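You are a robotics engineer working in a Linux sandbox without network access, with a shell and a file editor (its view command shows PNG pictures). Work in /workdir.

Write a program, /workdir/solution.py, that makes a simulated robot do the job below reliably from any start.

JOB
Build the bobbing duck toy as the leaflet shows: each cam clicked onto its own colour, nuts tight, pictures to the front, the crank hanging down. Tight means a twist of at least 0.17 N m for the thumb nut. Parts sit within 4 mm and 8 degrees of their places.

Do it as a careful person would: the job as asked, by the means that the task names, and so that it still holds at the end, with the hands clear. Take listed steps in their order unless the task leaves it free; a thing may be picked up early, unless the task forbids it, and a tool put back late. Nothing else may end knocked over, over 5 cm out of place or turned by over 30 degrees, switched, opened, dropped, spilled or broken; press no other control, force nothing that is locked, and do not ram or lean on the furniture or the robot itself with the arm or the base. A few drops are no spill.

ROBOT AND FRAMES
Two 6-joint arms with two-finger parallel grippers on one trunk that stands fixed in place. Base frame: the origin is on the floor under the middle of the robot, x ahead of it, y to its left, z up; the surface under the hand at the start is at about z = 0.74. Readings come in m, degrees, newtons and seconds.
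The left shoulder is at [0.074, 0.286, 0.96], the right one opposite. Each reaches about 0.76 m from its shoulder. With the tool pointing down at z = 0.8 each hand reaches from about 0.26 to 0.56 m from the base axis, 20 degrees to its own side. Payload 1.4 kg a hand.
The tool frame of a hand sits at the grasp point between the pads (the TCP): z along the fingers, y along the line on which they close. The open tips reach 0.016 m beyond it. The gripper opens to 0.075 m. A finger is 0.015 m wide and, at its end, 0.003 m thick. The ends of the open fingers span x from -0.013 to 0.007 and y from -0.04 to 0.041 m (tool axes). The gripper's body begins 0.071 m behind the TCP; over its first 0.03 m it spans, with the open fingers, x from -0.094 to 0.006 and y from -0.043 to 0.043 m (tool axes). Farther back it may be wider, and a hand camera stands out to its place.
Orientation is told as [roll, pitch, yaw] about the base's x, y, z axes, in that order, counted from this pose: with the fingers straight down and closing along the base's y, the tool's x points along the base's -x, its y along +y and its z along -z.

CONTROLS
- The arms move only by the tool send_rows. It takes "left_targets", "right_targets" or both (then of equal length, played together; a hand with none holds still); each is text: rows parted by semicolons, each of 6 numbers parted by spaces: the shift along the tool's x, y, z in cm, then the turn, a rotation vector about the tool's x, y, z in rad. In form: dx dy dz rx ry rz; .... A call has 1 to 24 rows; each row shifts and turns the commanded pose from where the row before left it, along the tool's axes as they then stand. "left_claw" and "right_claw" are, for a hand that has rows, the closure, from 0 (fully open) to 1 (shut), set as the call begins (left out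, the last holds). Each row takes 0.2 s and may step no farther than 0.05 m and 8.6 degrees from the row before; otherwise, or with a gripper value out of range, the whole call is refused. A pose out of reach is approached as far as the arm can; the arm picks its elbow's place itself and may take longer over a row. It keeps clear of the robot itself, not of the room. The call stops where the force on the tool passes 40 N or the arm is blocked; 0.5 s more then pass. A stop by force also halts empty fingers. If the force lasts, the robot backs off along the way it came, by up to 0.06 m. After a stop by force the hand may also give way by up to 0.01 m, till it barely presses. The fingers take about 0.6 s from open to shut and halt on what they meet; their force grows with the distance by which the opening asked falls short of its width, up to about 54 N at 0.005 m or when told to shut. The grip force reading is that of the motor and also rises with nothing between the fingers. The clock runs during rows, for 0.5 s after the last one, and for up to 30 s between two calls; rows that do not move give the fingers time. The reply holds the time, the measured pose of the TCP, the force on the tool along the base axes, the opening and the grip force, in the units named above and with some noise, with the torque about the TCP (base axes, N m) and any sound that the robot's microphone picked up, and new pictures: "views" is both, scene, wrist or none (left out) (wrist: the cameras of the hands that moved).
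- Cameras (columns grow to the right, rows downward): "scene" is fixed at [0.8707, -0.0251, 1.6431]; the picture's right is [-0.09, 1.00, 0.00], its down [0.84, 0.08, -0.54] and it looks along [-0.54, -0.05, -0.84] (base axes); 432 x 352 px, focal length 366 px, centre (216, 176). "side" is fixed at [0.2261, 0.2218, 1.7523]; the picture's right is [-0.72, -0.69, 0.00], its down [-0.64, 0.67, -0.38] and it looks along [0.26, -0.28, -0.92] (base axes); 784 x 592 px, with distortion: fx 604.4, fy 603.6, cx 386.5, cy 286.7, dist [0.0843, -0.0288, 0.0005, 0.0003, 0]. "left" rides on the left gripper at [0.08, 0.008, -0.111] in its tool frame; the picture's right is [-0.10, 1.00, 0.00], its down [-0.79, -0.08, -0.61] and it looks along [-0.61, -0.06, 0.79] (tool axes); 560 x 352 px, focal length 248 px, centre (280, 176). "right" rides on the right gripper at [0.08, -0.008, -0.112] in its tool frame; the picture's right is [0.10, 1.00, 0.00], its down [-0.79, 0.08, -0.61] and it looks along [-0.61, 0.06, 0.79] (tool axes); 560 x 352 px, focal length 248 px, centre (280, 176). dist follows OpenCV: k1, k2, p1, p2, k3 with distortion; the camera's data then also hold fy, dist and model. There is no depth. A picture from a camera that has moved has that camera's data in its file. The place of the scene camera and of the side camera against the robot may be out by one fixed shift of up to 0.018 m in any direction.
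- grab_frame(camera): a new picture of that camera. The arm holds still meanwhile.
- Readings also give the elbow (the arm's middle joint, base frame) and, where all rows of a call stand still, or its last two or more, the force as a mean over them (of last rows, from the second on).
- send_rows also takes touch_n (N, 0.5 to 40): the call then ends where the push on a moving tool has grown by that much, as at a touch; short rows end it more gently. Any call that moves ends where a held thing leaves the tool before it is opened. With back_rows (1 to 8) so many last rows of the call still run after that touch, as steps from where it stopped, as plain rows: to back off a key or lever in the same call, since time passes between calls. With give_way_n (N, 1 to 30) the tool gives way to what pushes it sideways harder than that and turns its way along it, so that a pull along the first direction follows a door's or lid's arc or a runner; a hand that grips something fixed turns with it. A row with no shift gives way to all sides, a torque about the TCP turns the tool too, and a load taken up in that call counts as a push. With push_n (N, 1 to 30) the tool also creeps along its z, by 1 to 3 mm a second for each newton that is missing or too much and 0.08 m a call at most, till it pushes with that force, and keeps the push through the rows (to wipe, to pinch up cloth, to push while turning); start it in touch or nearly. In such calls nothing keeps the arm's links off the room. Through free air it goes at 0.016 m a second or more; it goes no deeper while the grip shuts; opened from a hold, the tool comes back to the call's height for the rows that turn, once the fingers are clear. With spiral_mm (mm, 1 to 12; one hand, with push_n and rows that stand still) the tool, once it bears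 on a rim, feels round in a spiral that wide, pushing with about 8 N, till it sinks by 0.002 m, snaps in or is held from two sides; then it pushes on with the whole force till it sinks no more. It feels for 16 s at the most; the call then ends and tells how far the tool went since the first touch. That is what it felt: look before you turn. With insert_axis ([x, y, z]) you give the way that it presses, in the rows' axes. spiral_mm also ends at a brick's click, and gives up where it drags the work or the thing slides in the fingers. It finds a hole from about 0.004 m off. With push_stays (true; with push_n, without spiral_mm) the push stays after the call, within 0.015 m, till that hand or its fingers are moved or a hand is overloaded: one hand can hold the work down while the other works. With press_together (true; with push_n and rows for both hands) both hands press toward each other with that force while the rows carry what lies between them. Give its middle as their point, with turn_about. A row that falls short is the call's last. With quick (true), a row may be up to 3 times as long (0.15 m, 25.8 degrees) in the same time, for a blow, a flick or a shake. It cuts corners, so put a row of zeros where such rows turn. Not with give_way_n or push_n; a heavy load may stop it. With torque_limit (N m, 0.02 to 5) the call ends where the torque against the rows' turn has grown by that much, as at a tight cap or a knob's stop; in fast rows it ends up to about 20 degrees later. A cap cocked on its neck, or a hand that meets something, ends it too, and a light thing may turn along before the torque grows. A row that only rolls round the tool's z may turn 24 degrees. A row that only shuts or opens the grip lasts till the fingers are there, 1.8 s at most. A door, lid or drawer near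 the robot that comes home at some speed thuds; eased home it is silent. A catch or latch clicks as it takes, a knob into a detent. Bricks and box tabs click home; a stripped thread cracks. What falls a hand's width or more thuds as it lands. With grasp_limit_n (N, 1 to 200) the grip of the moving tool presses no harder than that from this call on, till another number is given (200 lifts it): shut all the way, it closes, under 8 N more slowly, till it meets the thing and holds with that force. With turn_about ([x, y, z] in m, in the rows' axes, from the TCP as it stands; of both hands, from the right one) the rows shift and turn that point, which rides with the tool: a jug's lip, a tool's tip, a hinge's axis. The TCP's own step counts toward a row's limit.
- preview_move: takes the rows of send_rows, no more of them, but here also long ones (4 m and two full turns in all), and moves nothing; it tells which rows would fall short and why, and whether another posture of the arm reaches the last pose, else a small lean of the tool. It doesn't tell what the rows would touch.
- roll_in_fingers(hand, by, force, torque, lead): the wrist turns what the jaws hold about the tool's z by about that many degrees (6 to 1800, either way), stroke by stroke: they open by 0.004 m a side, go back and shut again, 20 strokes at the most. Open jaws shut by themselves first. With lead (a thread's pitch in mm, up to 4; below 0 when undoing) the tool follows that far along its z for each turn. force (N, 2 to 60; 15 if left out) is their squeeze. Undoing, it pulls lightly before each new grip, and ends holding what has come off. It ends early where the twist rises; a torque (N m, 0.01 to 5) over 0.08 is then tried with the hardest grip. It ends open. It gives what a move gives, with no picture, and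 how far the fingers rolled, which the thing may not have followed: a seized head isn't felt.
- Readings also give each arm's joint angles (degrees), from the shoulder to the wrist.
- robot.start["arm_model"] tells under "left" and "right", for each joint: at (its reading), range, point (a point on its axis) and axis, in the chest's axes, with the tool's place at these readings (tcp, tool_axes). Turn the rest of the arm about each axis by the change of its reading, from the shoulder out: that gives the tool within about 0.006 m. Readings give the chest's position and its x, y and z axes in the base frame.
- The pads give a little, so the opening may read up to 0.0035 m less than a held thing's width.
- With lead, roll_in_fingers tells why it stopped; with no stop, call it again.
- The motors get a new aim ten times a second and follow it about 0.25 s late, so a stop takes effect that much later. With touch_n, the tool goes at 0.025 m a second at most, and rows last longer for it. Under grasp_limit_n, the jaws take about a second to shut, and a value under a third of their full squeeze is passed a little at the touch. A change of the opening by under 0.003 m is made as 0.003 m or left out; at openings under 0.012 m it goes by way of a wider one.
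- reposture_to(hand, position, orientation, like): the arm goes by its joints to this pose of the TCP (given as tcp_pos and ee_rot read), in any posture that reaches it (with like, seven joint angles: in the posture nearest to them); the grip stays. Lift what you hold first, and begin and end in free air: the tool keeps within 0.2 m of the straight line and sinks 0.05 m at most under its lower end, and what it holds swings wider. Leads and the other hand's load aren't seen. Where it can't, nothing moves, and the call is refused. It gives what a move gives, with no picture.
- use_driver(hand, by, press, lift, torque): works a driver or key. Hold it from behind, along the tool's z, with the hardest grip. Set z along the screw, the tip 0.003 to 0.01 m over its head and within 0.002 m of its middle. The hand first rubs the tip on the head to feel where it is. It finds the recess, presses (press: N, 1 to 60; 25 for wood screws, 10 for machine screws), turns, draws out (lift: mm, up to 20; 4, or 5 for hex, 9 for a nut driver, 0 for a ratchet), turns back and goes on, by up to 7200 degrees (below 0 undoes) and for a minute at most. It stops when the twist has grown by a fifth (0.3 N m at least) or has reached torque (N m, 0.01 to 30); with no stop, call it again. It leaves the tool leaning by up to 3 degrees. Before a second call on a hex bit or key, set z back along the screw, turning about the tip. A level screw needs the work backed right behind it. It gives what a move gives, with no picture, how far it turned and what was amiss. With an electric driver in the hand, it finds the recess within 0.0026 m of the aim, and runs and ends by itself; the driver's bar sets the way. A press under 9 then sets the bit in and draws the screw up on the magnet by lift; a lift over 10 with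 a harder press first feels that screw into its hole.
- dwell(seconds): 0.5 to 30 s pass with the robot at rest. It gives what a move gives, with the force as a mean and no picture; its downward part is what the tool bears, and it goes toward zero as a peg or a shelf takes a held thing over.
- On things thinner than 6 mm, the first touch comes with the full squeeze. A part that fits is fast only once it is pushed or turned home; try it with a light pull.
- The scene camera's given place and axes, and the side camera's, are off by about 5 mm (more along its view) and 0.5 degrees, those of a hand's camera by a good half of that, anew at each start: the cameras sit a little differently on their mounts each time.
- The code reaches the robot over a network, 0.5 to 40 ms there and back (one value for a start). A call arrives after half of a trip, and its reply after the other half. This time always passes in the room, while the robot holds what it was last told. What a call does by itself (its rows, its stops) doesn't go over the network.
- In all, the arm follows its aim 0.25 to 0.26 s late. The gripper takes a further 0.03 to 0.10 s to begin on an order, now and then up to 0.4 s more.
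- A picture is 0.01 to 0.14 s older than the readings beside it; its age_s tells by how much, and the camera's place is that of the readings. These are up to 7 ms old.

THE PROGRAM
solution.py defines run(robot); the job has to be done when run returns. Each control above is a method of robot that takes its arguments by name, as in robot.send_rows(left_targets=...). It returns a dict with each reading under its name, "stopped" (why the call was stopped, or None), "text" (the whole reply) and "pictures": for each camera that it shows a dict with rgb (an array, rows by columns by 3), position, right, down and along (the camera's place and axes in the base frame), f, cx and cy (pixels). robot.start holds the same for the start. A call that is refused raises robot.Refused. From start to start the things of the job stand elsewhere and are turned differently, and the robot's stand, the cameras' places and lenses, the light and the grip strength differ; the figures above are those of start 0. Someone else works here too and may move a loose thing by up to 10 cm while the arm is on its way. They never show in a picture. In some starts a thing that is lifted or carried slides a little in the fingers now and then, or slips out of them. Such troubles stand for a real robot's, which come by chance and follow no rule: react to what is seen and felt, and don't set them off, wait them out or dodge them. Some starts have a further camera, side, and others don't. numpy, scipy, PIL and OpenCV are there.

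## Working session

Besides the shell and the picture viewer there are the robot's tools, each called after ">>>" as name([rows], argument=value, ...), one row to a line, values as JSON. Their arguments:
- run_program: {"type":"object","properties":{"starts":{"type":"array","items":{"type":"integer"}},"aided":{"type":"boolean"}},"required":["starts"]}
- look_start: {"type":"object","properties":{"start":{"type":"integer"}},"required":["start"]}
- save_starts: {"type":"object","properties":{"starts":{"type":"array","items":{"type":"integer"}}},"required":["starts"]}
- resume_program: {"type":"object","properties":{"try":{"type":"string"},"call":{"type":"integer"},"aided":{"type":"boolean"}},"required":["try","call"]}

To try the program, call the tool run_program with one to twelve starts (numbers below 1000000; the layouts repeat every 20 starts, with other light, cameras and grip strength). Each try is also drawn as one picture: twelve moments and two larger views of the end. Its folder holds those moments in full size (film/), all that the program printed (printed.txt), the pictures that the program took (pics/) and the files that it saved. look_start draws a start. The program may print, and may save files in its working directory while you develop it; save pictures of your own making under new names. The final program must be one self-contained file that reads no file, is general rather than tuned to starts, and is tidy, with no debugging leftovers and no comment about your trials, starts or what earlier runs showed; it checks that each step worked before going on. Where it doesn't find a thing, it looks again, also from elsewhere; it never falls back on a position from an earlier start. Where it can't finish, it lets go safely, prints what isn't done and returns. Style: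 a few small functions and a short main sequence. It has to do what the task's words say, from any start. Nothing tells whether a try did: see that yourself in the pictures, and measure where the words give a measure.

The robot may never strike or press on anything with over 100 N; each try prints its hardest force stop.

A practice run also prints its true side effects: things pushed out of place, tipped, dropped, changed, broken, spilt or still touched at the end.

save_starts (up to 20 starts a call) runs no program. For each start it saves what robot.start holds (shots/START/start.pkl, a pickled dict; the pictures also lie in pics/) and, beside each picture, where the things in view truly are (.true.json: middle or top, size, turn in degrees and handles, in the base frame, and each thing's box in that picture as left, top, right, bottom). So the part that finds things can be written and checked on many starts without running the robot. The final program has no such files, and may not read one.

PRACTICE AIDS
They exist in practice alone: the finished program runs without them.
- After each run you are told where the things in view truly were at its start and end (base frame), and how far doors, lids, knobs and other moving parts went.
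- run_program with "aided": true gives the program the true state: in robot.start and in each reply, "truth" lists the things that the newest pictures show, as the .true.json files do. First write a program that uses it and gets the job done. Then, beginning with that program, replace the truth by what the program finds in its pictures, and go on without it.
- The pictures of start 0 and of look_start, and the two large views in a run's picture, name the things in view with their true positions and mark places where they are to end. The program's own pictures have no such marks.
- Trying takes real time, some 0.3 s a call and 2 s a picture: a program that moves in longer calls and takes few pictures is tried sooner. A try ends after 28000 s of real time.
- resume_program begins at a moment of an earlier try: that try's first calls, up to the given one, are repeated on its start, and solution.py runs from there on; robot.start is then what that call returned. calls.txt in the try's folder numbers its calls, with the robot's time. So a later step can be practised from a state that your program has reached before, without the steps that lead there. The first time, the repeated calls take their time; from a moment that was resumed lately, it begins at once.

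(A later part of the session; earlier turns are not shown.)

```bash
cd /workdir && cat src/20_model.py src/60_bench.py
```

```text
# ----------------------------------------------------------------- the things

MAT_HEIGHT, TABLE_TOP = 749.0, -3
MAT_X, MAT_Y = (-180, 160), (-380, 380)
GRID_LINES = np.array([((x, MAT_Y[0], 0), (x, MAT_Y[1], 0)) for x in range(-170, 160, 20)]
                      + [((MAT_X[0], y, 0), (MAT_X[1], y, 0)) for y in range(-370, 380, 20)], float).swapaxes(0, 1)
STUDS = ((16, 80), (16, -80))
SEATS = {"red": 45, "green": 0, "blue": -45}
CAMS = {"red": ((17.9, 17.9), 6.0, 14.4), "green": ((22.0, 15.9), 0.0, 12.3), "blue": ((18.9, 18.9), -5.0, 15.5)}
BASE_TOP, AXLE, DECK_BOTTOM, DECK_TOP, STUD_TOP = 18.0, 54.0, 88.0, 104.0, 118.0
RACK_TOP, TAB, ROD_LENGTH, SOCKET, THREAD, NUT_WIDTH = 15.0, 13.0, 78.0, 12.5, 6.0, 25.0
CARDS = ("wave", "bulrush", "frog")
QUARTER = pose(rotation=turn(Z, 90))
FINGER_SECTIONS = ((-71, -90, 3, 24.5), (-60, -89, 3, 24.5), (-49.8, -65.2, 2, 23.8), (-40, -51.2, 1.7, 20),
                   (-26, -40.4, 1.4, 14.05), (-10.4, -28.1, 0.8, 7.55), (3, -16.3, 0, 5.2), (16, -4.3, 0, 2.8))
FULL_OPENING, PAD = 75.1, np.array([0.0, 0.0, 9.0])


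def finger_shape(side):
    return Shape().loft("xyz", [(z, [(x, side * y) for x, y in ((heel, inner), (6.1, inner), (6.1, outer), (heel, outer))])
                                for z, heel, inner, outer in FINGER_SECTIONS], "finger")


FINGERS = {side: finger_shape(side) for side in (1, -1)}
PALM = Shape().box(-44, 0, 100, 86, -101, -71, "finger").box(-44, 0, 60, 60, -150, -101, "finger")
WRIST = Shape().box(-44, 0, 90, 90, -260, -150, "finger").box(28, 0, 84, 24, -130, -118, "finger")
WRIST.box(89, 0, 38, 48, -140, -101, "finger")


SHELF_FRONT, SHELF_TOP = 160.0, 895.0


def shelf_shape():
    """The robot's own stand, in the base frame."""
    shape = Shape().box(0, 0, 2 * SHELF_FRONT, 1100, 0, SHELF_TOP, "finger")
    for y in (300, -300):
        shape.prism("xyz", circle(60, y, 65), 895, 1030, "finger")
    return shape


def racks_shape():
    shape = Shape().box(125, 270, 26, 190, 0, RACK_TOP, "wood").box(125, -270, 26, 170, 0, RACK_TOP, "wood")
    for x in (-80, -10, 55):
        shape.box(x, 270, 22, 190, 0, RACK_TOP, "wood")
    fork = np.add(mirrored([(16, 0), (16, 46), (5.4, 46), (5.4, 35)]), (120, 0))
    for y in (115, -85):
        shape.prism("xzy", fork, y - 4.5, y + 4.5, "wood")
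    return shape


def base_shape():
    shape = Shape().box(5, 0, 80, 250, 0, BASE_TOP, "wood", [rectangle(0, y, 41, 9.3) for y in (100, -100)])
    slots = [rectangle(-48, y, 4.5, length) for y, length in ((0, 23), (72, 14), (-72, 14))]
    shape.box(-48.5, 0, 27, 250, 0, BASE_TOP, "wood", slots, ("wood", "grass"))
    for stud in STUDS:
        shape.prism("xyz", circle(*stud, 2.9, 12), BASE_TOP, STUD_TOP, "steel")
    return shape


def cheek_shape():
    half = [(20, -TAB), (20, 0), (29, 0), (29, 70), (8.3, 70), (5.35, 66), (5.35, 31)]
    return Shape().prism("xzy", mirrored(half), -4.5, 4.5, "wood")


def shaft_shape():
    shape = Shape()
    for low, high in ((-94.7, -50.6), (-39.4, -5.6), (5.6, 39.4), (50.6, 94.7)):
        shape.prism("xzy", circle(0, 0, 6.9), low, high, "wood")
    for colour, y in SEATS.items():
        shape.prism("xzy", rectangle(0, 0, 10, 10), y - 5.6, y + 5.6, colour)
    shape.prism("xzy", circle(0, 0, 5), 94.7, 110, "wood").prism("xzy", circle(0, 0, 5), -110, -94.7, "wood")
    shape.prism("xzy", arc(0, 0, 7.9, 0, 180, 9) + arc(0, -22, 7.9, 180, 360, 9), -117, -110, "wood")
    return shape.prism("xzy", circle(0, -22, 6.7), -141, -117, "red")


def cam_shape(colour):
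    radii, middle, foot = CAMS[colour]
    rim = arc(0, middle, radii, -np.degrees(np.arcsin(foot / radii[1])), 90, 12)
    slot = [(5.25, 5.1), (5.25, middle - foot + 2), (6.5, middle - foot)]
    return Shape().prism("xzy", mirrored(slot + rim), -5, 5, colour)


def deck_shape():
    holes = [circle(*stud, 3.65, 12) for stud in STUDS] + [rectangle(0, y, 11, 11) for y in SEATS.values()]
    holes += [rectangle(19, 0, 4.6, 51.2), rectangle(-19, 0, 4.6, 37.3)]
    return Shape().box(0, 0, 58, 224, 0, DECK_TOP - DECK_BOTTOM, "wood", holes, ("wood", "pond"))


def nut_shape():
    shape = Shape().prism("xyz", circle(0, 0, 6.5, 12), 0, 4, "olive")
    return shape.prism("xyz", circle(0, 0, 12.85, 12), 4, 14, "olive", [circle(0, 0, 3.1, 12)], ("olive", "brass"))


def card_shape(half, tab, paint):
    outline = mirrored([(tab / 2, -TAB), (tab / 2, 0)] + half)
    return Shape().prism("yzx", outline, -2, 2, "card", ends=(paint, "card"))


def wave_shape(length, height, teeth, tab, paint):
    crest = [(length / 2 * (1 - i / teeth), height - 5 * (i % 2)) for i in range(teeth + 1)]
    return card_shape([(length / 2, 0)] + crest, tab, paint)


def frog_shape():
    half = [(20, 0), (22.8, 3.5), (20.5, 6.5), (15.5, 7.8), (16.6, 13), (15.8, 19), (13, 24)]
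    return card_shape(half + arc(8, 27.3, 5.3, -10, 160, 6) + [(0, 28.3)], 22, "leaf")


def bulrush_shape():
    side = [(13, 0), (15, 32), (11.3, 32), (12.6, 41)] + arc(10, 48.5, (3.9, 9), -30, 210, 7) + [(7, 41), (5.7, 32)]
    return card_shape(side + [(2.9, 32), (2.9, 55)] + arc(0, 62.5, (3.9, 9), -20, 90, 4), 13, "reed")


def rod_shape():
    return Shape().box(0, 0, 10, 10, 0, ROD_LENGTH, "oak")


def duck_shape():
    breast = [(11, 0), (14.5, 3.5), (15.8, 8.5), (14.7, 13), (11.5, 16.5), (14.3, 18.8), (16, 21.4)]
    head = [(20.5, 22), (22.5, 23.6), (20.5, 25.2)] + arc(8.3, 24.4, 8.2, 10, 215, 10)
    back = [(-4, 18.8), (-11, 16.3), (-18.6, 21.7), (-15.3, 6.5), (-13.8, 3), (-11, 0)]
    return Shape().prism("yzx", breast + head + back, -8.5, 8.5, "yellow")


class Body:
    """A thing in the room; its pose is None as long as it has not been found."""

    def __init__(self, name, shape, place=None):
        self.name, self.shape, self.pose, self.goal = name, shape, place, np.eye(4)


class Part(Body):
    """A part of the toy: what it sits on, its place on the base, how far it slides in, and where it can be held.

    A grip is a point, a closing direction and a width. A makeshift grip only serves to stand the part up.
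    """

    def __init__(self, name, shape, parent, goal, depth, grips, turns=1, rack=None, makeshift=()):
        super().__init__(name, shape, rack)
        self.kind = name.split()[-1]
        self.parent, self.goal, self.depth, self.rack = parent, pose(goal), depth, rack
        self.grips, self.makeshift = grips, list(makeshift)
        self.symmetries = [pose(rotation=turn(Z, 360 * i / turns)) for i in range(turns)]
        self.mounted, self.last_seen = False, None
        self.turned, self.tight = 0.0, False

    def lose(self):
        self.last_seen, self.pose, self.mounted = self.pose[:3, 3], None, False

    def homes(self):
        """The poses that are right for the part, on what it sits on."""
        return [inverse(self.parent.goal) @ self.goal @ symmetry for symmetry in self.symmetries]


def frame_parts(base):
    cheek_grips = [((0, 0, z), X, 58) for z in (58, 45)] + [((x, 0, 58), Y, 9) for x in (17, -17)]
    cheeks = [Part(f"{side} cheek", cheek_shape(), base, (0, 100 * sign, BASE_TOP), TAB, cheek_grips, 2,
                   pose((125, 270 + 50 * sign, RACK_TOP)) @ QUARTER) for side, sign in (("right", -1), ("left", 1))]
    shaft_grips = [((0, y, 0), turn(Y, lean) @ X, 13.8) for lean in (0, -15, 15, -30, -45) for y in (-22, 22)]
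    shaft = Part("crank shaft", shaft_shape(), base, (0, 0, AXLE), 39, shaft_grips, 1, pose((120, 15, 40)))
    cams = []
    for colour, y in reversed(SEATS.items()):
        radii, middle, foot = CAMS[colour]
        grips = [((0, side, middle), X, 2 * radii[0]) for side in (0, 3, -3)]
        askew = [((0, 3 * side, middle), way, 2 * np.hypot(*(radii * way[::2])))
                 for side in (1, -1) for way in (turn(Y, 35) @ X, turn(Y, -35) @ X)]
        cams.append(Part(f"{colour} cam", cam_shape(colour), shaft, (0, y, AXLE), 5 + foot - middle, grips, 2, makeshift=askew))
    deck_grips = [((lean / 20, 0, 10 + lean / 2), turn(Y, lean) @ X, 58 + lean / 9) for lean in (0, 3, 6, 9)]
    deck = Part("pond deck", deck_shape(), base, (0, 0, DECK_BOTTOM), STUD_TOP - DECK_BOTTOM, deck_grips, 1, pose((-135, 0, 0)))
    nut_grips = [((0, 0, 10), turn(Z, 15 + 30 * i) @ X, NUT_WIDTH) for i in range(6)]
    nuts = [Part(f"{side} nut", nut_shape(), base, (*stud, DECK_TOP), STUD_TOP - DECK_TOP, nut_grips, 12)
            for side, stud in zip(("left", "right"), STUDS)]
    return [*cheeks, shaft, *cams, deck, *nuts], deck


def scenery_parts(base, deck):
    waves = [Part(f"{paint} wave", wave_shape(length, height, teeth, tab, paint), deck, (x, 0, DECK_TOP), TAB,
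                  [((0, 0, height - 7), X, 4)], 1, pose((rack, 290, RACK_TOP)))
             for paint, x, rack, length, height, teeth, tab in (("teal", -19, -10, 150, 19, 7, 36), ("navy", 19, 55, 112, 30, 5, 50))]
    rods, ducks = [], []
    for (colour, y), rack in zip(SEATS.items(), (-210, -270, -330)):
        foot = AXLE + CAMS[colour][1] + CAMS[colour][0][1]
        grips = [((0, 0, ROD_LENGTH - 12), axis, 10) for axis in (X, Y)]
        rods.append(Part(f"{colour} cam's rod", rod_shape(), deck, (0, y, foot), DECK_TOP - foot, grips, 4, pose((125, rack, 1))))
        ducks.append(Part(f"{colour} cam's duck", duck_shape(), rods[-1], (0, y, foot + ROD_LENGTH - SOCKET), SOCKET,
                          [((0, 0, 12), X, 17)], makeshift=[((x, 0, 8), turn(X, 12) @ Y, 31) for x in (3, -3)]))
    rushes = [Part(f"{side} bulrush", bulrush_shape(), base, (-48, 72 * sign, BASE_TOP), TAB, [((0, 0, 63), X, 4)], 1,
                   pose((-80, 270 + 65 * sign, RACK_TOP))) for side, sign in (("right", -1), ("left", 1))]
    grips = [((0, y, z), X, 4) for y, z in ((0, 24), (8, 28), (-8, 28))]
    frog = Part("card frog", frog_shape(), base, (-48, 0, BASE_TOP), TAB, grips, 1, pose((-80, 270, RACK_TOP)))
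    return [*waves, *rods, *ducks, *rushes, frog]


def kit_parts(base):
    """The parts in the order of the leaflet."""
    frame, deck = frame_parts(base)
    return frame + scenery_parts(base, deck)
# --------------------------------------------------------------------- bench

ON_THE_MAT = covariance((1.5, 1.5, 0.1), (0.05, 0.05, 0.6))
RESTING = covariance((1.5, 1.5, 0.1), (0.25, 0.25, 3))
DISTURBED = covariance((5, 5, 1.5), (4, 4, 10))
HELD = covariance((0.5, 0.15, 0.5), (0.4, 0.8, 0.4))
ROLLED = covariance(0, (0, 1.5, 0))
SLIPPED = covariance((3, 0.3, 3), (0.7, 8, 0.7))
SETTLED = covariance(0.6, (1.5, 2, 1))
SLACK = {"deck": covariance((0.6, 0.6, 0.1), (0.05, 0.2, 0.3)), "nut": covariance((0.5, 0.5, 1.5), (1, 1, 5)),
         "rod": about(pose(28 * Z), covariance(0.3, 2)), "duck": about(pose(-38 * Z), covariance(0.4, 2))}
LEANING = about(pose(7 * Z), covariance((0.3, 0.3, 0.1), 1.5))
LOST = covariance(8, (3.5, 3.5, 2))


def greenness(rgb):
    rgb = np.asarray(rgb, np.float32)
    return np.clip(np.log((rgb[..., 1] + 10) / (rgb[..., 0] + 10)) / 0.2, -1, 1)


def upper_hull(heights):
    """The lowest curve that bends only downwards and lies over all the heights."""
    index = np.arange(len(heights))
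    hull = np.array(heights, float)
    for i, j in itertools.combinations(index, 2):
        hull[i:j + 1] = np.maximum(hull[i:j + 1], np.interp(index[i:j + 1], (i, j), (heights[i], heights[j])))
    return hull


class Bench:
    """The two hands and what is known of the things before them."""

    def __init__(self, robot):
        self.calibration = Calibration()
        self.hands = [Hand(robot, side, self.calibration) for side in SIDE]
        self.mat = Body("mat", Shape().box(np.mean(MAT_X), 0, np.ptp(MAT_X), np.ptp(MAT_Y), TABLE_TOP, 0, "mat"), np.eye(4))
        self.racks = Body("racks", racks_shape(), np.eye(4))
        self.leaflet = Body("leaflet", Shape().box(300, 0, 180, 500, 0, 80, "card").box(315, 0, 150, 500, 80, 320, "card"), np.eye(4))
        self.base = Body("base", base_shape(), np.eye(4))
        self.parts = kit_parts(self.base)

    def bodies(self):
        return [self.mat, self.racks, self.base] + [part for part in self.parts if part.pose is not None]

    def relief(self, *without):
        shelf = Body("shelf", shelf_shape(), inverse(self.calibration.kit))
        return Relief([body for body in self.bodies() + [self.leaflet, shelf] if body not in without])

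    def mounted(self):
        return [part for part in self.parts if part.mounted]

    def holder(self, part):
        return next((hand for hand in self.hands if hand.held is part), None)

    def riders(self, body):
        return [rider for part in self.mounted() if part.parent is body for rider in (part, *self.riders(part))]

    def move(self, body, place):
        change = place @ inverse(body.pose)
        for mover in (body, *self.riders(body)):
            mover.pose = change @ mover.pose

    def shaft_angle(self, shaft):
        return np.degrees(rotvec(inverse(self.base.pose) @ shaft.pose)[1])

    def turn_shaft(self, shaft, degrees):
        self.move(shaft, pose(shaft.pose[:3, 3], self.base.pose[:3, :3] @ turn(Y, degrees)))

    # Looking

    def photo(self, hand):
        hand.send([hand.aim], views="wrist")
        return Photo(hand.reply["pictures"][hand.side], hand.tool() @ hand.mount)

    def fit_mount(self, hand, photo):
        """Finds from the fingers in a photo how the camera sits on the hand."""
        gripper = hand.bodies()
        before, guess = photo.pose, Guess(photo, hand.mount_spread)
        if View(photo, self.bodies() + gripper).fit([guess], gripper[1:], 0.6, 3):
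            hand.mount, hand.mount_spread = hand.mount @ inverse(before) @ photo.pose, guess.doubt * 4
        photo.pose = hand.tool() @ hand.mount

    def landmarks(self, view):
        """What tells where the toy stands: its base, with the deck where little of the base shows."""
        for bodies in ([self.base], [self.base] + [part for part in self.mounted() if part.kind == "deck"]):
            if view.shows(bodies, 45):
                return bodies
        return []

    def orient(self, hand, photo, lost=False):
        """Finds from a photo where the hand and the toy are, searching ever more widely."""
        gripper = hand.bodies()
        view = View(photo, self.bodies() + gripper)
        riders, toy = [photo, *gripper[1:]] + ([hand.held] if hand.held else []), self.landmarks(view)
        near = self.calibration.tool_spread(hand.side, hand.joints)
        far = about(pose(hand.tool()[2, 3] * Z), LOST)
        for tool_spread, base_spread, tries in ((near, ON_THE_MAT, 2), (near, 100 * ON_THE_MAT, 4), (far, ON_THE_MAT, 12))[2 * lost:]:
            guesses = [Guess(gripper[0], tool_spread, riders), Guess(self.base, base_spread, self.mounted())]
            if view.fit(guesses if toy else guesses[:1], [self.mat, self.racks, *toy], 0.72, tries):
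                self.calibration.update(hand.side, hand.joints, gripper[0].pose, guesses[0].doubt)
                return view
        raise Trouble(f"the {hand.side} camera does not make out the kit")

    def look(self, hand):
        view = self.orient(hand, self.photo(hand))
        if hand.held:
            self.check_grasp(hand, view)
        return view

    def check_grasp(self, hand, view):
        """Finds the held part between the fingers, where it may have slid."""
        part, pads = hand.held, hand.first_grasp @ pose(PAD)
        part.pose = kept = hand.tool() @ inverse(hand.first_grasp)
        guess = Guess(part, about(pads, HELD) + ROLLED * (part.kind in ("cam", "shaft", "deck")))
        if view.shows([part], 15) and not (view.fit([guess], [part], 0.6) and guess.surprise() < 6):
            part.pose, least = kept, np.clip(view.share(part) + 0.1, 0.6, 0.7)
            if not view.fit([Guess(part, about(pads, SLIPPED))], [part], least, 8) and likeness(view.drawing, part) < 0.7:
                self.find_grasp(hand, view)
            if view.apart(part, kept) > 2.5:
                hand.grasp = hand.first_grasp = inverse(part.pose) @ hand.tool()
                raise Trouble(f"the {part.name} has slid in the fingers")
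            part.pose = kept
        hand.grasp = inverse(part.pose) @ hand.tool()

    def find_grasp(self, hand, view):
        """Finds a part that has swung round between the pads."""
        part, best = hand.held, (0, None)
        for angle in range(0, 360, 15):
            grasp = hand.first_grasp @ tilted(PAD, angle)
            part.pose = hand.tool() @ inverse(grasp)
            if view.fit([Guess(part, about(grasp @ pose(PAD), 2 * SLIPPED))], [part], 0.55, 2):
                best = max(best, (view.share(part) + 0.3 * likeness(view.drawing, part), part.pose), key=lambda pair: pair[0])
        if best[0] < 0.75:
            raise Trouble(f"the {part.name} is not seen between the fingers")
        part.pose = best[1]

    def confirm(self, view, part, *spreads):
        """Fits a part to a view, over a wider spread if that does clearly better; false if it is not about there."""
        least = 0.6
        for spread in spreads or (LEANING if part.kind == "rod" else level(part, RESTING), level(part, DISTURBED)):
            guess = Guess(part, spread, self.riders(part))
            before = guess.state()
            if least < 0.9 and view.fit([guess], [part], least, 3) and likeness(view.drawing, part) > 0.4:
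                least = view.share(part) + 0.12
            else:
                guess.restore(before)
        return least > 0.6

    def centre(self, part):
        self.move(part, part.parent.pose @ part.homes()[0])

    def find_in_play(self, view, part):
        """Finds a mounted part within its play about where it belongs."""
        before = part.pose
        self.centre(part)
        if not view.fit([Guess(part, SLACK[part.kind], self.riders(part))], [part], 0.55, 3):
            self.move(part, before)

    def find_turn(self, view, shaft):
        """Finds how far the shaft has turned in its bearings, by the edges that turn with it."""
        angles, scores = np.arange(-42, 43, 3), []
        for angle in angles:
            self.turn_shaft(shaft, angle)
            view.redraw()
            sets = [Edges(view.drawing, body, 1, 1.5) for body in (shaft, *self.riders(shaft))]
            response = np.concatenate([edges.response[np.abs(edges.slopes(shaft.pose)[:, 4]) > 3, 2] for edges in sets])
            scores.append((response / (response + 15) - 0.3).sum() - abs(angle) / 20)
        weights = np.exp((scores - np.max(scores)) / 1.5) * (np.abs(angles - angles[np.argmax(scores)]) < 7)
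        angle = np.average(angles, weights=weights)
        self.turn_shaft(shaft, angle)
        return angle

    def find_shaft(self, view, shaft):
        self.confirm(view, shaft, covariance((0.4, 0.8, 0.1), (0.05, 5, 0.2)))
        self.find_turn(view, shaft)
        self.confirm(view, shaft, covariance((0.3, 0.6, 0.1), (0.05, 2, 0.2)))

    def search(self, view, part, least=0):
        """Looks all over a view for a part; what lay where it was thought to be is forgotten if it is found."""
        before = part.pose
        view.bodies = [body for body in view.bodies if body is not part]
        view.redraw()
        candidates = [place for matches in sightings(view.drawing, part.shape) for _, place in matches]
        view.bodies.append(part)
        best = least, before
        for part.pose in candidates:
            if view.fit([Guess(part, level(part, 4 * RESTING))], [part], 0.65) and likeness(view.drawing, part) > 0.5:
                best = max(best, (view.share(part) + 0.05 * (part.pose[2, 2] > 0.9), part.pose), key=lambda pair: pair[0])
        part.pose = best[1]
        view.bodies = [body for body in view.bodies if body.pose is not None]
        view.redraw()
        return best[0] > least

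    def match_mat(self, hand, photo):
        """Moves a photo's pose over the table to where the green of the mat matches best."""
        cell = 4
        spots = np.moveaxis(np.mgrid[-400:400:cell, -600:600:cell, 0:1], 0, -1)[:, :, 0]
        pixels = photo.project(spots)
        seen = (apply(inverse(photo.pose), spots)[..., 2] > NEAR) & (np.abs(pixels - photo.centre) < photo.centre).all(-1)
        ground = greenness(photo.colours(pixels)) * seen * (Drawing(photo, hand.bodies()).face_at(pixels) == 0)
        plan = np.full(MAP_SIZE, -1, np.float32)
        for _, outline, paint in upward_faces(self.bodies()):
            cv2.fillPoly(plan, [outline], float(greenness(PAINTS[paint])), shift=4)
        plan = plan[::cell, ::cell]
        plan[np.abs(spots[..., 0] + 10) > 200] = plan[np.abs(spots[..., 1]) > 430] = 0
        padded = np.pad(ground.astype(np.float32), 60)
        matches = []
        for yaw in range(-30, 31, 2):
            turned = cv2.warpAffine(plan, cv2.getRotationMatrix2D((150, 100), yaw, 1), plan.shape[::-1])
            _, score, _, (j, i) = cv2.minMaxLoc(cv2.matchTemplate(padded, turned, cv2.TM_CCORR))
            matches.append((score, (i - 60) * cell, (j - 60) * cell, yaw))
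        _, x, y, yaw = max(matches)
        return pose((x, y, 0), turn(Z, yaw))

    def find_kit(self, hand):
        """Finds the kit in this hand's camera, from one place after another."""
        for x, y in ((320, 150), (300, 60), (340, 250), (280, 200)):
            place = pose((x, y * SIDE[hand.side], 950), turn(Y, -8) @ POINTING_DOWN)
            hand.follow(joint_steps(hand.joints, joints_for(hand.side, place)))
            photo = self.photo(hand)
            self.fit_mount(hand, photo)
            tool = inverse(self.match_mat(hand, photo)) @ hand.tool()
            self.calibration.update(hand.side, hand.joints, tool, self.calibration.tool_spread(hand.side, hand.joints) * 0.9)
            photo.pose = hand.tool() @ hand.mount
            with contextlib.suppress(Trouble):
                return self.orient(hand, photo, lost=True)
        raise Trouble("the kit was not found")

    # Moving

    def way_out(self, hand, tool, relief):
        """The nearest pose with room all round, along a straight way that never gets tighter."""
        points = apply(tool, hand.cloud())
        first = relief.clearance(points)
        best, shift = (first, 0), np.zeros(3)
        for direction in WAYS_OUT:
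            room = first
            for distance in range(5, 200, 5):
                cost = distance * (1 if direction is Z else 1.6)
                before, room = room, relief.clearance(points + distance * direction)
                if (ROOMY, -cost) <= best or room < before or hand.leeway(shifted(tool, distance * direction)) < -1:
                    break
                if (room, -cost) > best:
                    best, shift = (room, -cost), distance * direction
        return shifted(tool, shift)

    def way_over(self, hand, start, end, relief):
        """Joint angles that lead up from the start, over everything in between, and down to the end."""
        route = [start] + joint_steps(start, end, 1.5)
        lifts = np.zeros(len(route))
        for _ in range(6):
            path = [raised(hand.side, joints, lift) for joints, lift in zip(route, lifts)]
            short = [relief.shortfall(apply(self.calibration.tool(hand.side, joints), hand.cloud()), ROOMY) for joints in path]
            if max(short) < 1:
                break
            lifts = upper_hull(lifts + np.maximum(short, 0))
        rise, sink = ([raised(hand.side, route[k], lift) for lift in np.arange(0, lifts[k], 15)] for k in (0, -1))
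        return rise + path + sink[::-1], (len(rise), len(rise) + len(path) - 1)

    def travel(self, hand, joints, relief):
        """Moves out of where the hand is, and over everything to the joint angles."""
        out = self.way_out(hand, hand.tool(), relief)
        leaving = [hand.joints] + [hand.joints_at(tool) for tool in between(hand.tool(), out, 8)]
        path, corners = self.way_over(hand, leaving[-1], joints, relief)
        corners = [len(leaving) + i for i in (0, *corners)]
        hand.sag = hand.sag / 2
        if not hand.follow(thinned(hand.side, leaving + path, corners)):
            raise Trouble(f"the {hand.side} arm was stopped: {hand.reply['stopped'] or 'out of reach'}")

    def come_near(self, hand, target):
        """Brings a hand to the nearest roomy place by a target, and tells where that lies from the target."""
        for other in self.hands:
            if other is not hand:
                self.park(other)
        relief = self.relief(hand.held)
        roomy = self.way_out(hand, target, relief)
        self.travel(hand, hand.joints_at(roomy), relief)
        return (roomy - target)[:3, 3]

    def park(self, hand):
        rest = joints_for(hand.side, pose((300, 420 * SIDE[hand.side], 990), turn(Y, -10) @ POINTING_DOWN))
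        if np.abs(hand.joints - rest).max() > 0.1:
            self.travel(hand, rest, self.relief(hand.held))
```

```bash
cd /workdir && cat src/30_vision.py src/31_edges.py src/32_fit.py
```

```text
# -------------------------------------------------------------------- vision

WIDTH, HEIGHT = 560, 352
NEAR = 12.0
PAINTS = {"mat": (110, 150, 142), "wood": (235, 203, 133), "table": (216, 195, 150),
          "grass": (169, 230, 135), "pond": (129, 195, 238), "hole": (80, 60, 40),
          "steel": (170, 165, 150), "red": (194, 70, 58), "green": (83, 170, 88),
          "blue": (61, 108, 175), "yellow": (240, 176, 52), "brass": (220, 172, 47),
          "teal": (52, 135, 148), "navy": (51, 85, 137), "leaf": (72, 130, 59),
          "olive": (117, 125, 42), "card": (188, 192, 172), "oak": (201, 165, 104),
          "reed": (62, 132, 70), "finger": (55, 55, 58)}


class Photo:
    """A picture of a hand camera, with the camera's pose in the kit frame."""

    def __init__(self, picture, place):
        self.rgb = picture["rgb"].astype(np.float32)
        self.focal = picture["f"]
        self.centre = np.array([picture["cx"], picture["cy"]]) - 0.5
        self.pose = place

    def pixels(self, local):
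        return local[..., :2] / local[..., 2:] * self.focal + self.centre

    def project(self, points):
        return self.pixels(apply(inverse(self.pose), points))

    def rays(self, pixels):
        flat = (np.asarray(pixels, float) - self.centre) / self.focal
        return np.concatenate([flat, np.ones_like(flat[..., :1])], axis=-1)

    def on_level(self, pixels, height):
        """Where the rays through the pixels meet a level plane."""
        rays = self.rays(pixels) @ self.pose[:3, :3].T
        return self.pose[:3, 3] + rays * (height - self.pose[2, 3]) / rays[..., 2:]

    def colours(self, pixels):
        return cv2.remap(self.rgb, pixels.astype(np.float32), None, cv2.INTER_LINEAR,
                         borderMode=cv2.BORDER_REPLICATE)


def clipped(loop):
    """The part of a loop that lies in front of the camera."""
    if loop[:, 2].min() >= NEAR:
        return loop
    kept = []
    for a, b in zip(loop, np.roll(loop, -1, axis=0)):
        if a[2] >= NEAR:
            kept.append(a)
        if (a[2] >= NEAR) != (b[2] >= NEAR):
            kept.append(a + (b - a) * (NEAR - a[2]) / (b[2] - a[2]))
    return np.array(kept).reshape(-1, 3)


class Drawing:
    """What a photo should show: the face and the body at every pixel."""

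    def __init__(self, photo, bodies):
        self.photo = photo
        self.nearness = np.zeros((HEIGHT, WIDTH), np.float32)
        self.face = np.zeros((HEIGHT, WIDTH), np.int32)
        planes, colours, names, paints = [np.zeros(3)], [PAINTS["table"]], [""], ["table"]
        for body in bodies:
            shape, local = body.shape, inverse(photo.pose) @ body.pose
            corners, normals = apply(local, shape.corners), shape.normals @ local[:3, :3].T
            offsets = (normals * corners[[loops[0][0] for loops in shape.loops]]).sum(1)
            light = 0.62 + 0.38 * (shape.normals @ body.pose[2, :3]).clip(-0.3, 1)
            for i in np.flatnonzero(offsets < -1e-3):
                plane = normals[i] / offsets[i]
                if self.fill([clipped(corners[loop]) for loop in shape.loops[i]], plane, len(planes)):
                    planes.append(plane)
                    colours.append(np.multiply(PAINTS[shape.paints[i]], light[i]))
                    names.append(body.name)
                    paints.append(shape.paints[i])
        self.planes, self.colours = np.array(planes), np.array(colours, float)
        self.names, self.paints = np.array(names), np.array(paints)

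    def fill(self, loops, plane, number):
        loops = [self.photo.pixels(loop) for loop in loops if len(loop) > 2]
        if not loops:
            return False
        left, top = np.maximum(np.floor(loops[0].min(0)), 0).astype(int)
        right, bottom = np.minimum(np.ceil(loops[0].max(0)) + 1, (WIDTH, HEIGHT)).astype(int)
        if right <= left or bottom <= top:
            return False
        inside = np.zeros((bottom - top, right - left), np.uint8)
        cv2.fillPoly(inside, [np.round((loop - (left, top)) * 16).astype(np.int32) for loop in loops], 1, shift=4)
        u = (np.arange(left, right) - self.photo.centre[0]) / self.photo.focal
        v = (np.arange(top, bottom) - self.photo.centre[1]) / self.photo.focal
        nearness = np.minimum(plane[0] * u + (plane[1] * v + plane[2])[:, None], 1 / NEAR)
        window = np.s_[top:bottom, left:right]
        nearer = (inside > 0) & (nearness > self.nearness[window])
        self.nearness[window][nearer] = nearness[nearer]
        self.face[window][nearer] = number
        return True

    def face_at(self, pixels):
        u, v = np.moveaxis(np.round(pixels).astype(int), -1, 0)
        return self.face[v.clip(0, HEIGHT - 1), u.clip(0, WIDTH - 1)]

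    def mask(self, *names):
        return np.isin(self.names, names)[self.face]
class Edges:
    """Points on the visible edges of a body, and how well the photo fits beside each."""

    STEP = 0.5

    def __init__(self, drawing, body, reach, spacing=4.0):
        self.photo, self.body = drawing.photo, body
        found = [outline_points(drawing, body, spacing)]
        found += [grid_points(drawing, 2 * spacing)] if body.name == "mat" and reach <= 6 else []
        self.points, self.across, self.contrast = (np.concatenate(column) for column in zip(*found))
        self.pixels = self.photo.project(self.points)
        self.offsets = np.arange(-reach, reach + self.STEP / 2, self.STEP)
        self.response = self.responses() if len(self.points) else np.zeros((0, len(self.offsets)))

    def responses(self):
        """The strength of the expected step, or of a grid line, at each offset across an edge."""
        offsets = np.arange(-3, len(self.offsets) + 3) * self.STEP + self.offsets[0]
        spots = self.pixels[:, None] + offsets[:, None] * self.across[:, None]
        along = (self.across @ [[0, 1], [-1, 0]])[:, None]
        profile = np.mean([self.photo.colours(spots + k * along) for k in (-2, -1, 0, 1, 2)], axis=0)
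        size = np.linalg.norm(self.contrast, axis=1)
        slope = (profile[:, 5:-1] + profile[:, 4:-2] - profile[:, 2:-4] - profile[:, 1:-5]) / 3
        signed = np.einsum("nlc,nc->nl", slope, self.contrast / np.maximum(size, 1e-9)[:, None])
        step = np.maximum(signed * (size[:, None] > 45), 0.5 * np.linalg.norm(slope, axis=2))
        grey = profile.mean(2)
        line = 1.5 * (2 * grey[:, 3:-3] - grey[:, :-6] - grey[:, 6:]) * (np.abs(grey[:, :-6] - grey[:, 6:]) < 10)
        return np.maximum(np.where(size[:, None] > 0, step, line), 0)

    def peaks(self, count=3):
        """The best few offsets for each point, and how much each is to be believed."""
        before, middle, after = self.response[:, :-2], self.response[:, 1:-1], self.response[:, 2:]
        height = np.where((middle > before) & (middle >= after), middle, 0)
        best = np.argsort(-height, axis=1)[:, :count]
        before, middle, after, height = (np.take_along_axis(a, best, 1) for a in (before, middle, after, height))
        fraction = 0.5 * (before - after) / np.minimum(before - 2 * middle + after, -1e-6)
        belief = height ** 2 / (height ** 2 + 10 ** 2) * (height / np.maximum(height[:, :1], 1e-6)) ** 0.5
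        return self.offsets[best + 1] + self.STEP * fraction.clip(-1, 1), belief

    def found(self):
        """Which of the points lie on an edge in the photo."""
        offsets, belief = self.peaks()
        return ((np.abs(offsets) < 1.2) & (belief > 0.2)).any(1)

    def slopes(self, pivot):
        """How far each point moves across its edge for a nudge of the pivot."""
        local = apply(inverse(self.photo.pose), self.points)
        pull = np.c_[self.across, -(self.across * local[:, :2]).sum(1) / local[:, 2]]
        pull = (pull * self.photo.focal / local[:, 2:]) @ self.photo.pose[:3, :3].T @ pivot[:3, :3]
        return np.c_[pull, np.cross(apply(inverse(pivot), self.points), pull)]


def spaced_points(photo, starts, ends, spacing):
    """Points along segments, evenly spaced in the photo, with the direction across them."""
    to_camera = inverse(photo.pose)
    a, b = apply(to_camera, starts), apply(to_camera, ends)
    low, high = np.zeros(len(a)), np.ones(len(a))
    side, rise = (np.array([WIDTH, HEIGHT]) / 2 - 4) / photo.focal
    for plane, least in (((1, 0, side), 0), ((-1, 0, side), 0), ((0, 1, rise), 0), ((0, -1, rise), 0), (Z, 2 * NEAR)):
        first, second = a @ plane - least, b @ plane - least
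        crossing = first / np.where(first == second, 1e-9, first - second)
        low = np.where(first < 0, np.maximum(low, np.where(second < 0, 1, crossing)), low)
        high = np.where(second < 0, np.minimum(high, crossing), high)
    seen = low < high
    a, b = (a + (b - a) * low[:, None])[seen], (a + (b - a) * high[:, None])[seen]
    span = photo.pixels(b) - photo.pixels(a)
    length = np.linalg.norm(span, axis=1)
    counts = np.where(length > 1.5, np.maximum(np.floor(length / spacing - 0.3), 1), 0).astype(int)
    index = np.repeat(np.arange(len(a)), counts)
    part = ((np.arange(len(index)) - np.repeat(np.cumsum(counts) - counts, counts) + 1) / (counts[index] + 1))[:, None]
    near, far = (1 - part) / a[index, 2:], part / b[index, 2:]
    return (a[index] * near + b[index] * far) / (near + far), (span[index] / length[index, None]) @ [[0, 1], [-1, 0]]


def outline_points(drawing, body, spacing):
    """The visible creases and silhouettes of a body, with the step in colour across them."""
    photo, name, shape, place = drawing.photo, body.name, body.shape, body.pose
    corners, normals = apply(place, shape.corners), shape.normals @ place[:3, :3].T
    start, end, one, other = shape.edges.T
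    sight = corners[start] - photo.pose[:3, 3]
    front, back = (sight * normals[one]).sum(1) < 0, (sight * normals[other]).sum(1) < 0
    crease = (normals[one] * normals[other]).sum(1) < 0.8
    drawn = (front != back) | (front & crease)
    local, across = spaced_points(photo, corners[start[drawn]], corners[end[drawn]], spacing)
    pixels = photo.pixels(local)
    sides = [drawing.face_at(pixels + sign * 1.6 * across) for sign in (-1, 1)]
    gaps = np.array([((drawing.planes[side] * local).sum(1) - 1) * local[:, 2] for side in sides])
    own = np.array([drawing.names[side] == name for side in sides])
    contrast = drawing.colours[sides[1]] - drawing.colours[sides[0]]
    keep = (gaps < np.where(own, 3.0, 0.6)).all(0) & (own & (np.abs(gaps) < 3)).any(0)
    keep &= np.linalg.norm(contrast, axis=1) > 8
    for sign in (-1, 1):
        keep &= (drawing.paints[drawing.face_at(pixels + sign * 4 * across)] != "finger") | name.startswith("finger")
    return apply(photo.pose, local[keep]), across[keep], contrast[keep]


def grid_points(drawing, spacing):
    """The points of the mat's grid lines that lie open and near enough to be seen."""
    photo = drawing.photo
    local, across = spaced_points(photo, *GRID_LINES, spacing)
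    pixels = photo.pixels(local)
    points = apply(photo.pose, local)
    keep = np.linalg.norm(photo.on_level(pixels + across, 0) - points, axis=1) < 2.2
    for k in (-5, 0, 5):
        keep &= drawing.paints[drawing.face_at(pixels + k * across)] == "mat"
    return points[keep], across[keep], np.zeros((keep.sum(), 3))


def covariance(shifts, degrees):
    return np.diag(np.square(np.r_[np.broadcast_to(shifts, 3), np.radians(np.broadcast_to(degrees, 3))]))


def lever(pivot):
    """Turns a nudge of a pivot into one about the origin of the frame that the pivot stands in."""
    matrix = np.kron(np.eye(2), pivot[:3, :3])
    matrix[:3, 3:] = np.cross(pivot[:3, 3], pivot[:3, :3].T).T
    return matrix


def about(pivot, spread):
    return lever(pivot) @ spread @ lever(pivot).T


def level(body, spread):
    """A spread that is given in the kit's axes, in those of a body."""
    return about(pose(rotation=body.pose[:3, :3].T), spread)


class Guess:
    """The uncertain pose of a body, with the things that move along with it."""

    def __init__(self, body, spread, riders=()):
        self.body, self.spread, self.movers = body, spread, [body, *riders]
        self.total, self.doubt = np.zeros(6), spread

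    def state(self):
        return [mover.pose for mover in self.movers], self.total, self.doubt

    def restore(self, state):
        poses, self.total, self.doubt = state
        for mover, place in zip(self.movers, poses):
            mover.pose = place

    def nudge(self, step):
        change = nudged(self.body.pose, step) @ inverse(self.body.pose)
        for mover in self.movers:
            mover.pose = change @ mover.pose
        self.total = self.total + step

    def surprise(self):
        """How far the body has been moved, in standard deviations."""
        return np.sqrt(self.total @ inverse(self.spread) @ self.total)

    def sense(self, body, photo):
        """One if a nudge moves the body before the camera, minus one if it moves the camera."""
        return (body in self.movers) - (photo in self.movers)

    def slopes(self, edges):
        return self.sense(edges.body, edges.photo) * edges.slopes(self.body.pose)


def rough_step(sets, guess, share, random, tries=1200):
    """The nudge that brings most edges onto a likely place, searched over a share of the spread."""
    root = np.linalg.cholesky(guess.spread) * share
    slopes = np.concatenate([guess.slopes(edges) for edges in sets]) @ root
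    response = np.concatenate([edges.response for edges in sets])
    thinned = np.s_[::max(1, len(slopes) // 300)]
    slopes, merit = slopes[thinned], (response / (response + 20)).astype(np.float32)[thinned]
    rows, middle = np.arange(len(slopes)), merit.shape[1] // 2
    trials = np.r_[np.zeros((1, 6)), random.normal(size=(2 * tries, 6))]
    scale = inverse(np.linalg.cholesky(slopes.T @ slopes / len(slopes) + np.eye(6) * 4.0))
    for blur in (4.0, 3.0, 2.0, 1.2, 0.8):
        width = 2 * round(blur) + 1
        soft = cv2.blur(cv2.dilate(merit, np.ones((1, width))), (width, 1))
        soft = np.pad(soft - soft.mean(1, keepdims=True), ((0, 0), (1, 1)))
        columns = np.round(trials @ slopes.T / Edges.STEP).astype(int) + middle + 1
        score = soft[rows, columns.clip(0, soft.shape[1] - 1)].mean(1) - 0.003 * (trials ** 2).sum(1)
        best = trials[np.argsort(-score)[:tries // 15]]
        trials = np.r_[best, np.repeat(best, 14, axis=0) + 0.5 * blur * random.normal(size=(14 * len(best), 6)) @ scale]
    return root @ best[0]


def fine_step(sets, guesses, widths):
    """Nudges all the guesses together onto the edges, and notes how sure each of them is then."""
    slopes = np.concatenate([np.hstack([guess.slopes(edges) for guess in guesses]) for edges in sets])
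    offsets, belief = (np.concatenate(column) for column in zip(*(edges.peaks() for edges in sets)))
    prior = block_diag(*(inverse(guess.spread) for guess in guesses))
    expected = -np.concatenate([guess.total for guess in guesses])
    step = np.zeros(len(prior))
    for width in np.repeat(widths, 3):
        share = belief * np.exp(-0.5 * ((offsets - (slopes @ step)[:, None]) / width) ** 2)
        share *= belief / (share.sum(1, keepdims=True) + 0.15) / (2 * width) ** 2
        doubt = inverse((slopes.T * share.sum(1)) @ slopes + prior)
        step = doubt @ (slopes.T @ (share * offsets).sum(1) + prior @ expected)
    for guess, first in zip(guesses, range(0, len(step), 6)):
        guess.nudge(step[first:first + 6])
        guess.doubt = doubt[first:first + 6, first:first + 6]


class View:
    """A photo, and a model of the room that is brought into line with it by the edges of its bodies."""

    def __init__(self, photo, bodies):
        self.photo, self.bodies, self.found = photo, bodies, {}
        self.random = np.random.default_rng(0)
        self.redraw()

    def redraw(self):
        self.drawing = Drawing(self.photo, self.bodies)

    def edges(self, bodies, reach):
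        return [Edges(self.drawing, body, reach, 2.5 if isinstance(body, Part) else 4.0) for body in bodies]

    def shows(self, bodies, least):
        """Whether at least so many points of the bodies' edges should be in sight."""
        return sum(len(edges.points) for edges in self.edges(bodies, 1)) >= least

    def apart(self, body, place):
        """By how many pixels a body's points would move if it had another pose."""
        points = cloud_of(body.shape)
        return np.linalg.norm(self.photo.project(apply(body.pose, points)) - self.photo.project(apply(place, points)), axis=1).mean()

    def share(self, *bodies):
        """The share of the bodies' edges that the photo bore out at their last fit; a bad one among them tells."""
        hits, counts = np.array([(self.found[body].sum(), len(self.found[body])) for body in bodies]).T
        weights = 150 / np.maximum(counts, 150)
        return min(hits @ weights / (counts @ weights + 5), ((hits + 20) / (counts + 20)).min() + 0.15)

    def roughly(self, guess, watched):
        bodies = [body for body in watched if guess.sense(body, self.photo)]
        slopes = np.concatenate([guess.slopes(edges) for edges in self.edges(bodies, 1)])
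        if len(slopes) < 12:
            return
        scatter = np.sqrt(np.percentile(((slopes @ guess.spread) * slopes).sum(1), 80))
        for share in (1.0, 0.4, 0.15):
            if scatter * share > 1.2:
                sets = self.edges(bodies, int(np.clip(3 * scatter * share, 7, 40)))
                if sum(len(edges.points) for edges in sets) >= 12:
                    guess.nudge(rough_step(sets, guess, share, self.random))
                    self.redraw()

    def attempt(self, guesses, watched):
        self.redraw()
        for guess in guesses:
            self.roughly(guess, watched)
        for reach, widths in ((5, (1.8, 1.1)), (3, (1.0, 0.6))):
            fine_step(self.edges(watched, reach), guesses, widths)
            self.redraw()
        self.found = self.found | {edges.body: edges.found() for edges in self.edges(watched, 3)}
        return self.share(*watched)

    def fit(self, guesses, watched, least, tries=1):
        """Keeps the best of some attempts if it bears out enough of the edges; else nothing is changed."""
        before, best = [guess.state() for guess in guesses], None
        for _ in range(tries):
            share = self.attempt(guesses, watched)
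            if best is None or share > best[0]:
                best = share, self.found, [guess.state() for guess in guesses]
            if best[0] > least + 0.12:
                break
            for guess, state in zip(guesses, best[2]):
                guess.restore(state)
                guess.nudge(self.random.multivariate_normal(np.zeros(6), 0.5 * guess.spread))
        share, self.found, after = best
        for guess, state in zip(guesses, after if share > least else before):
            guess.restore(state)
        self.redraw()
        return share > least
```

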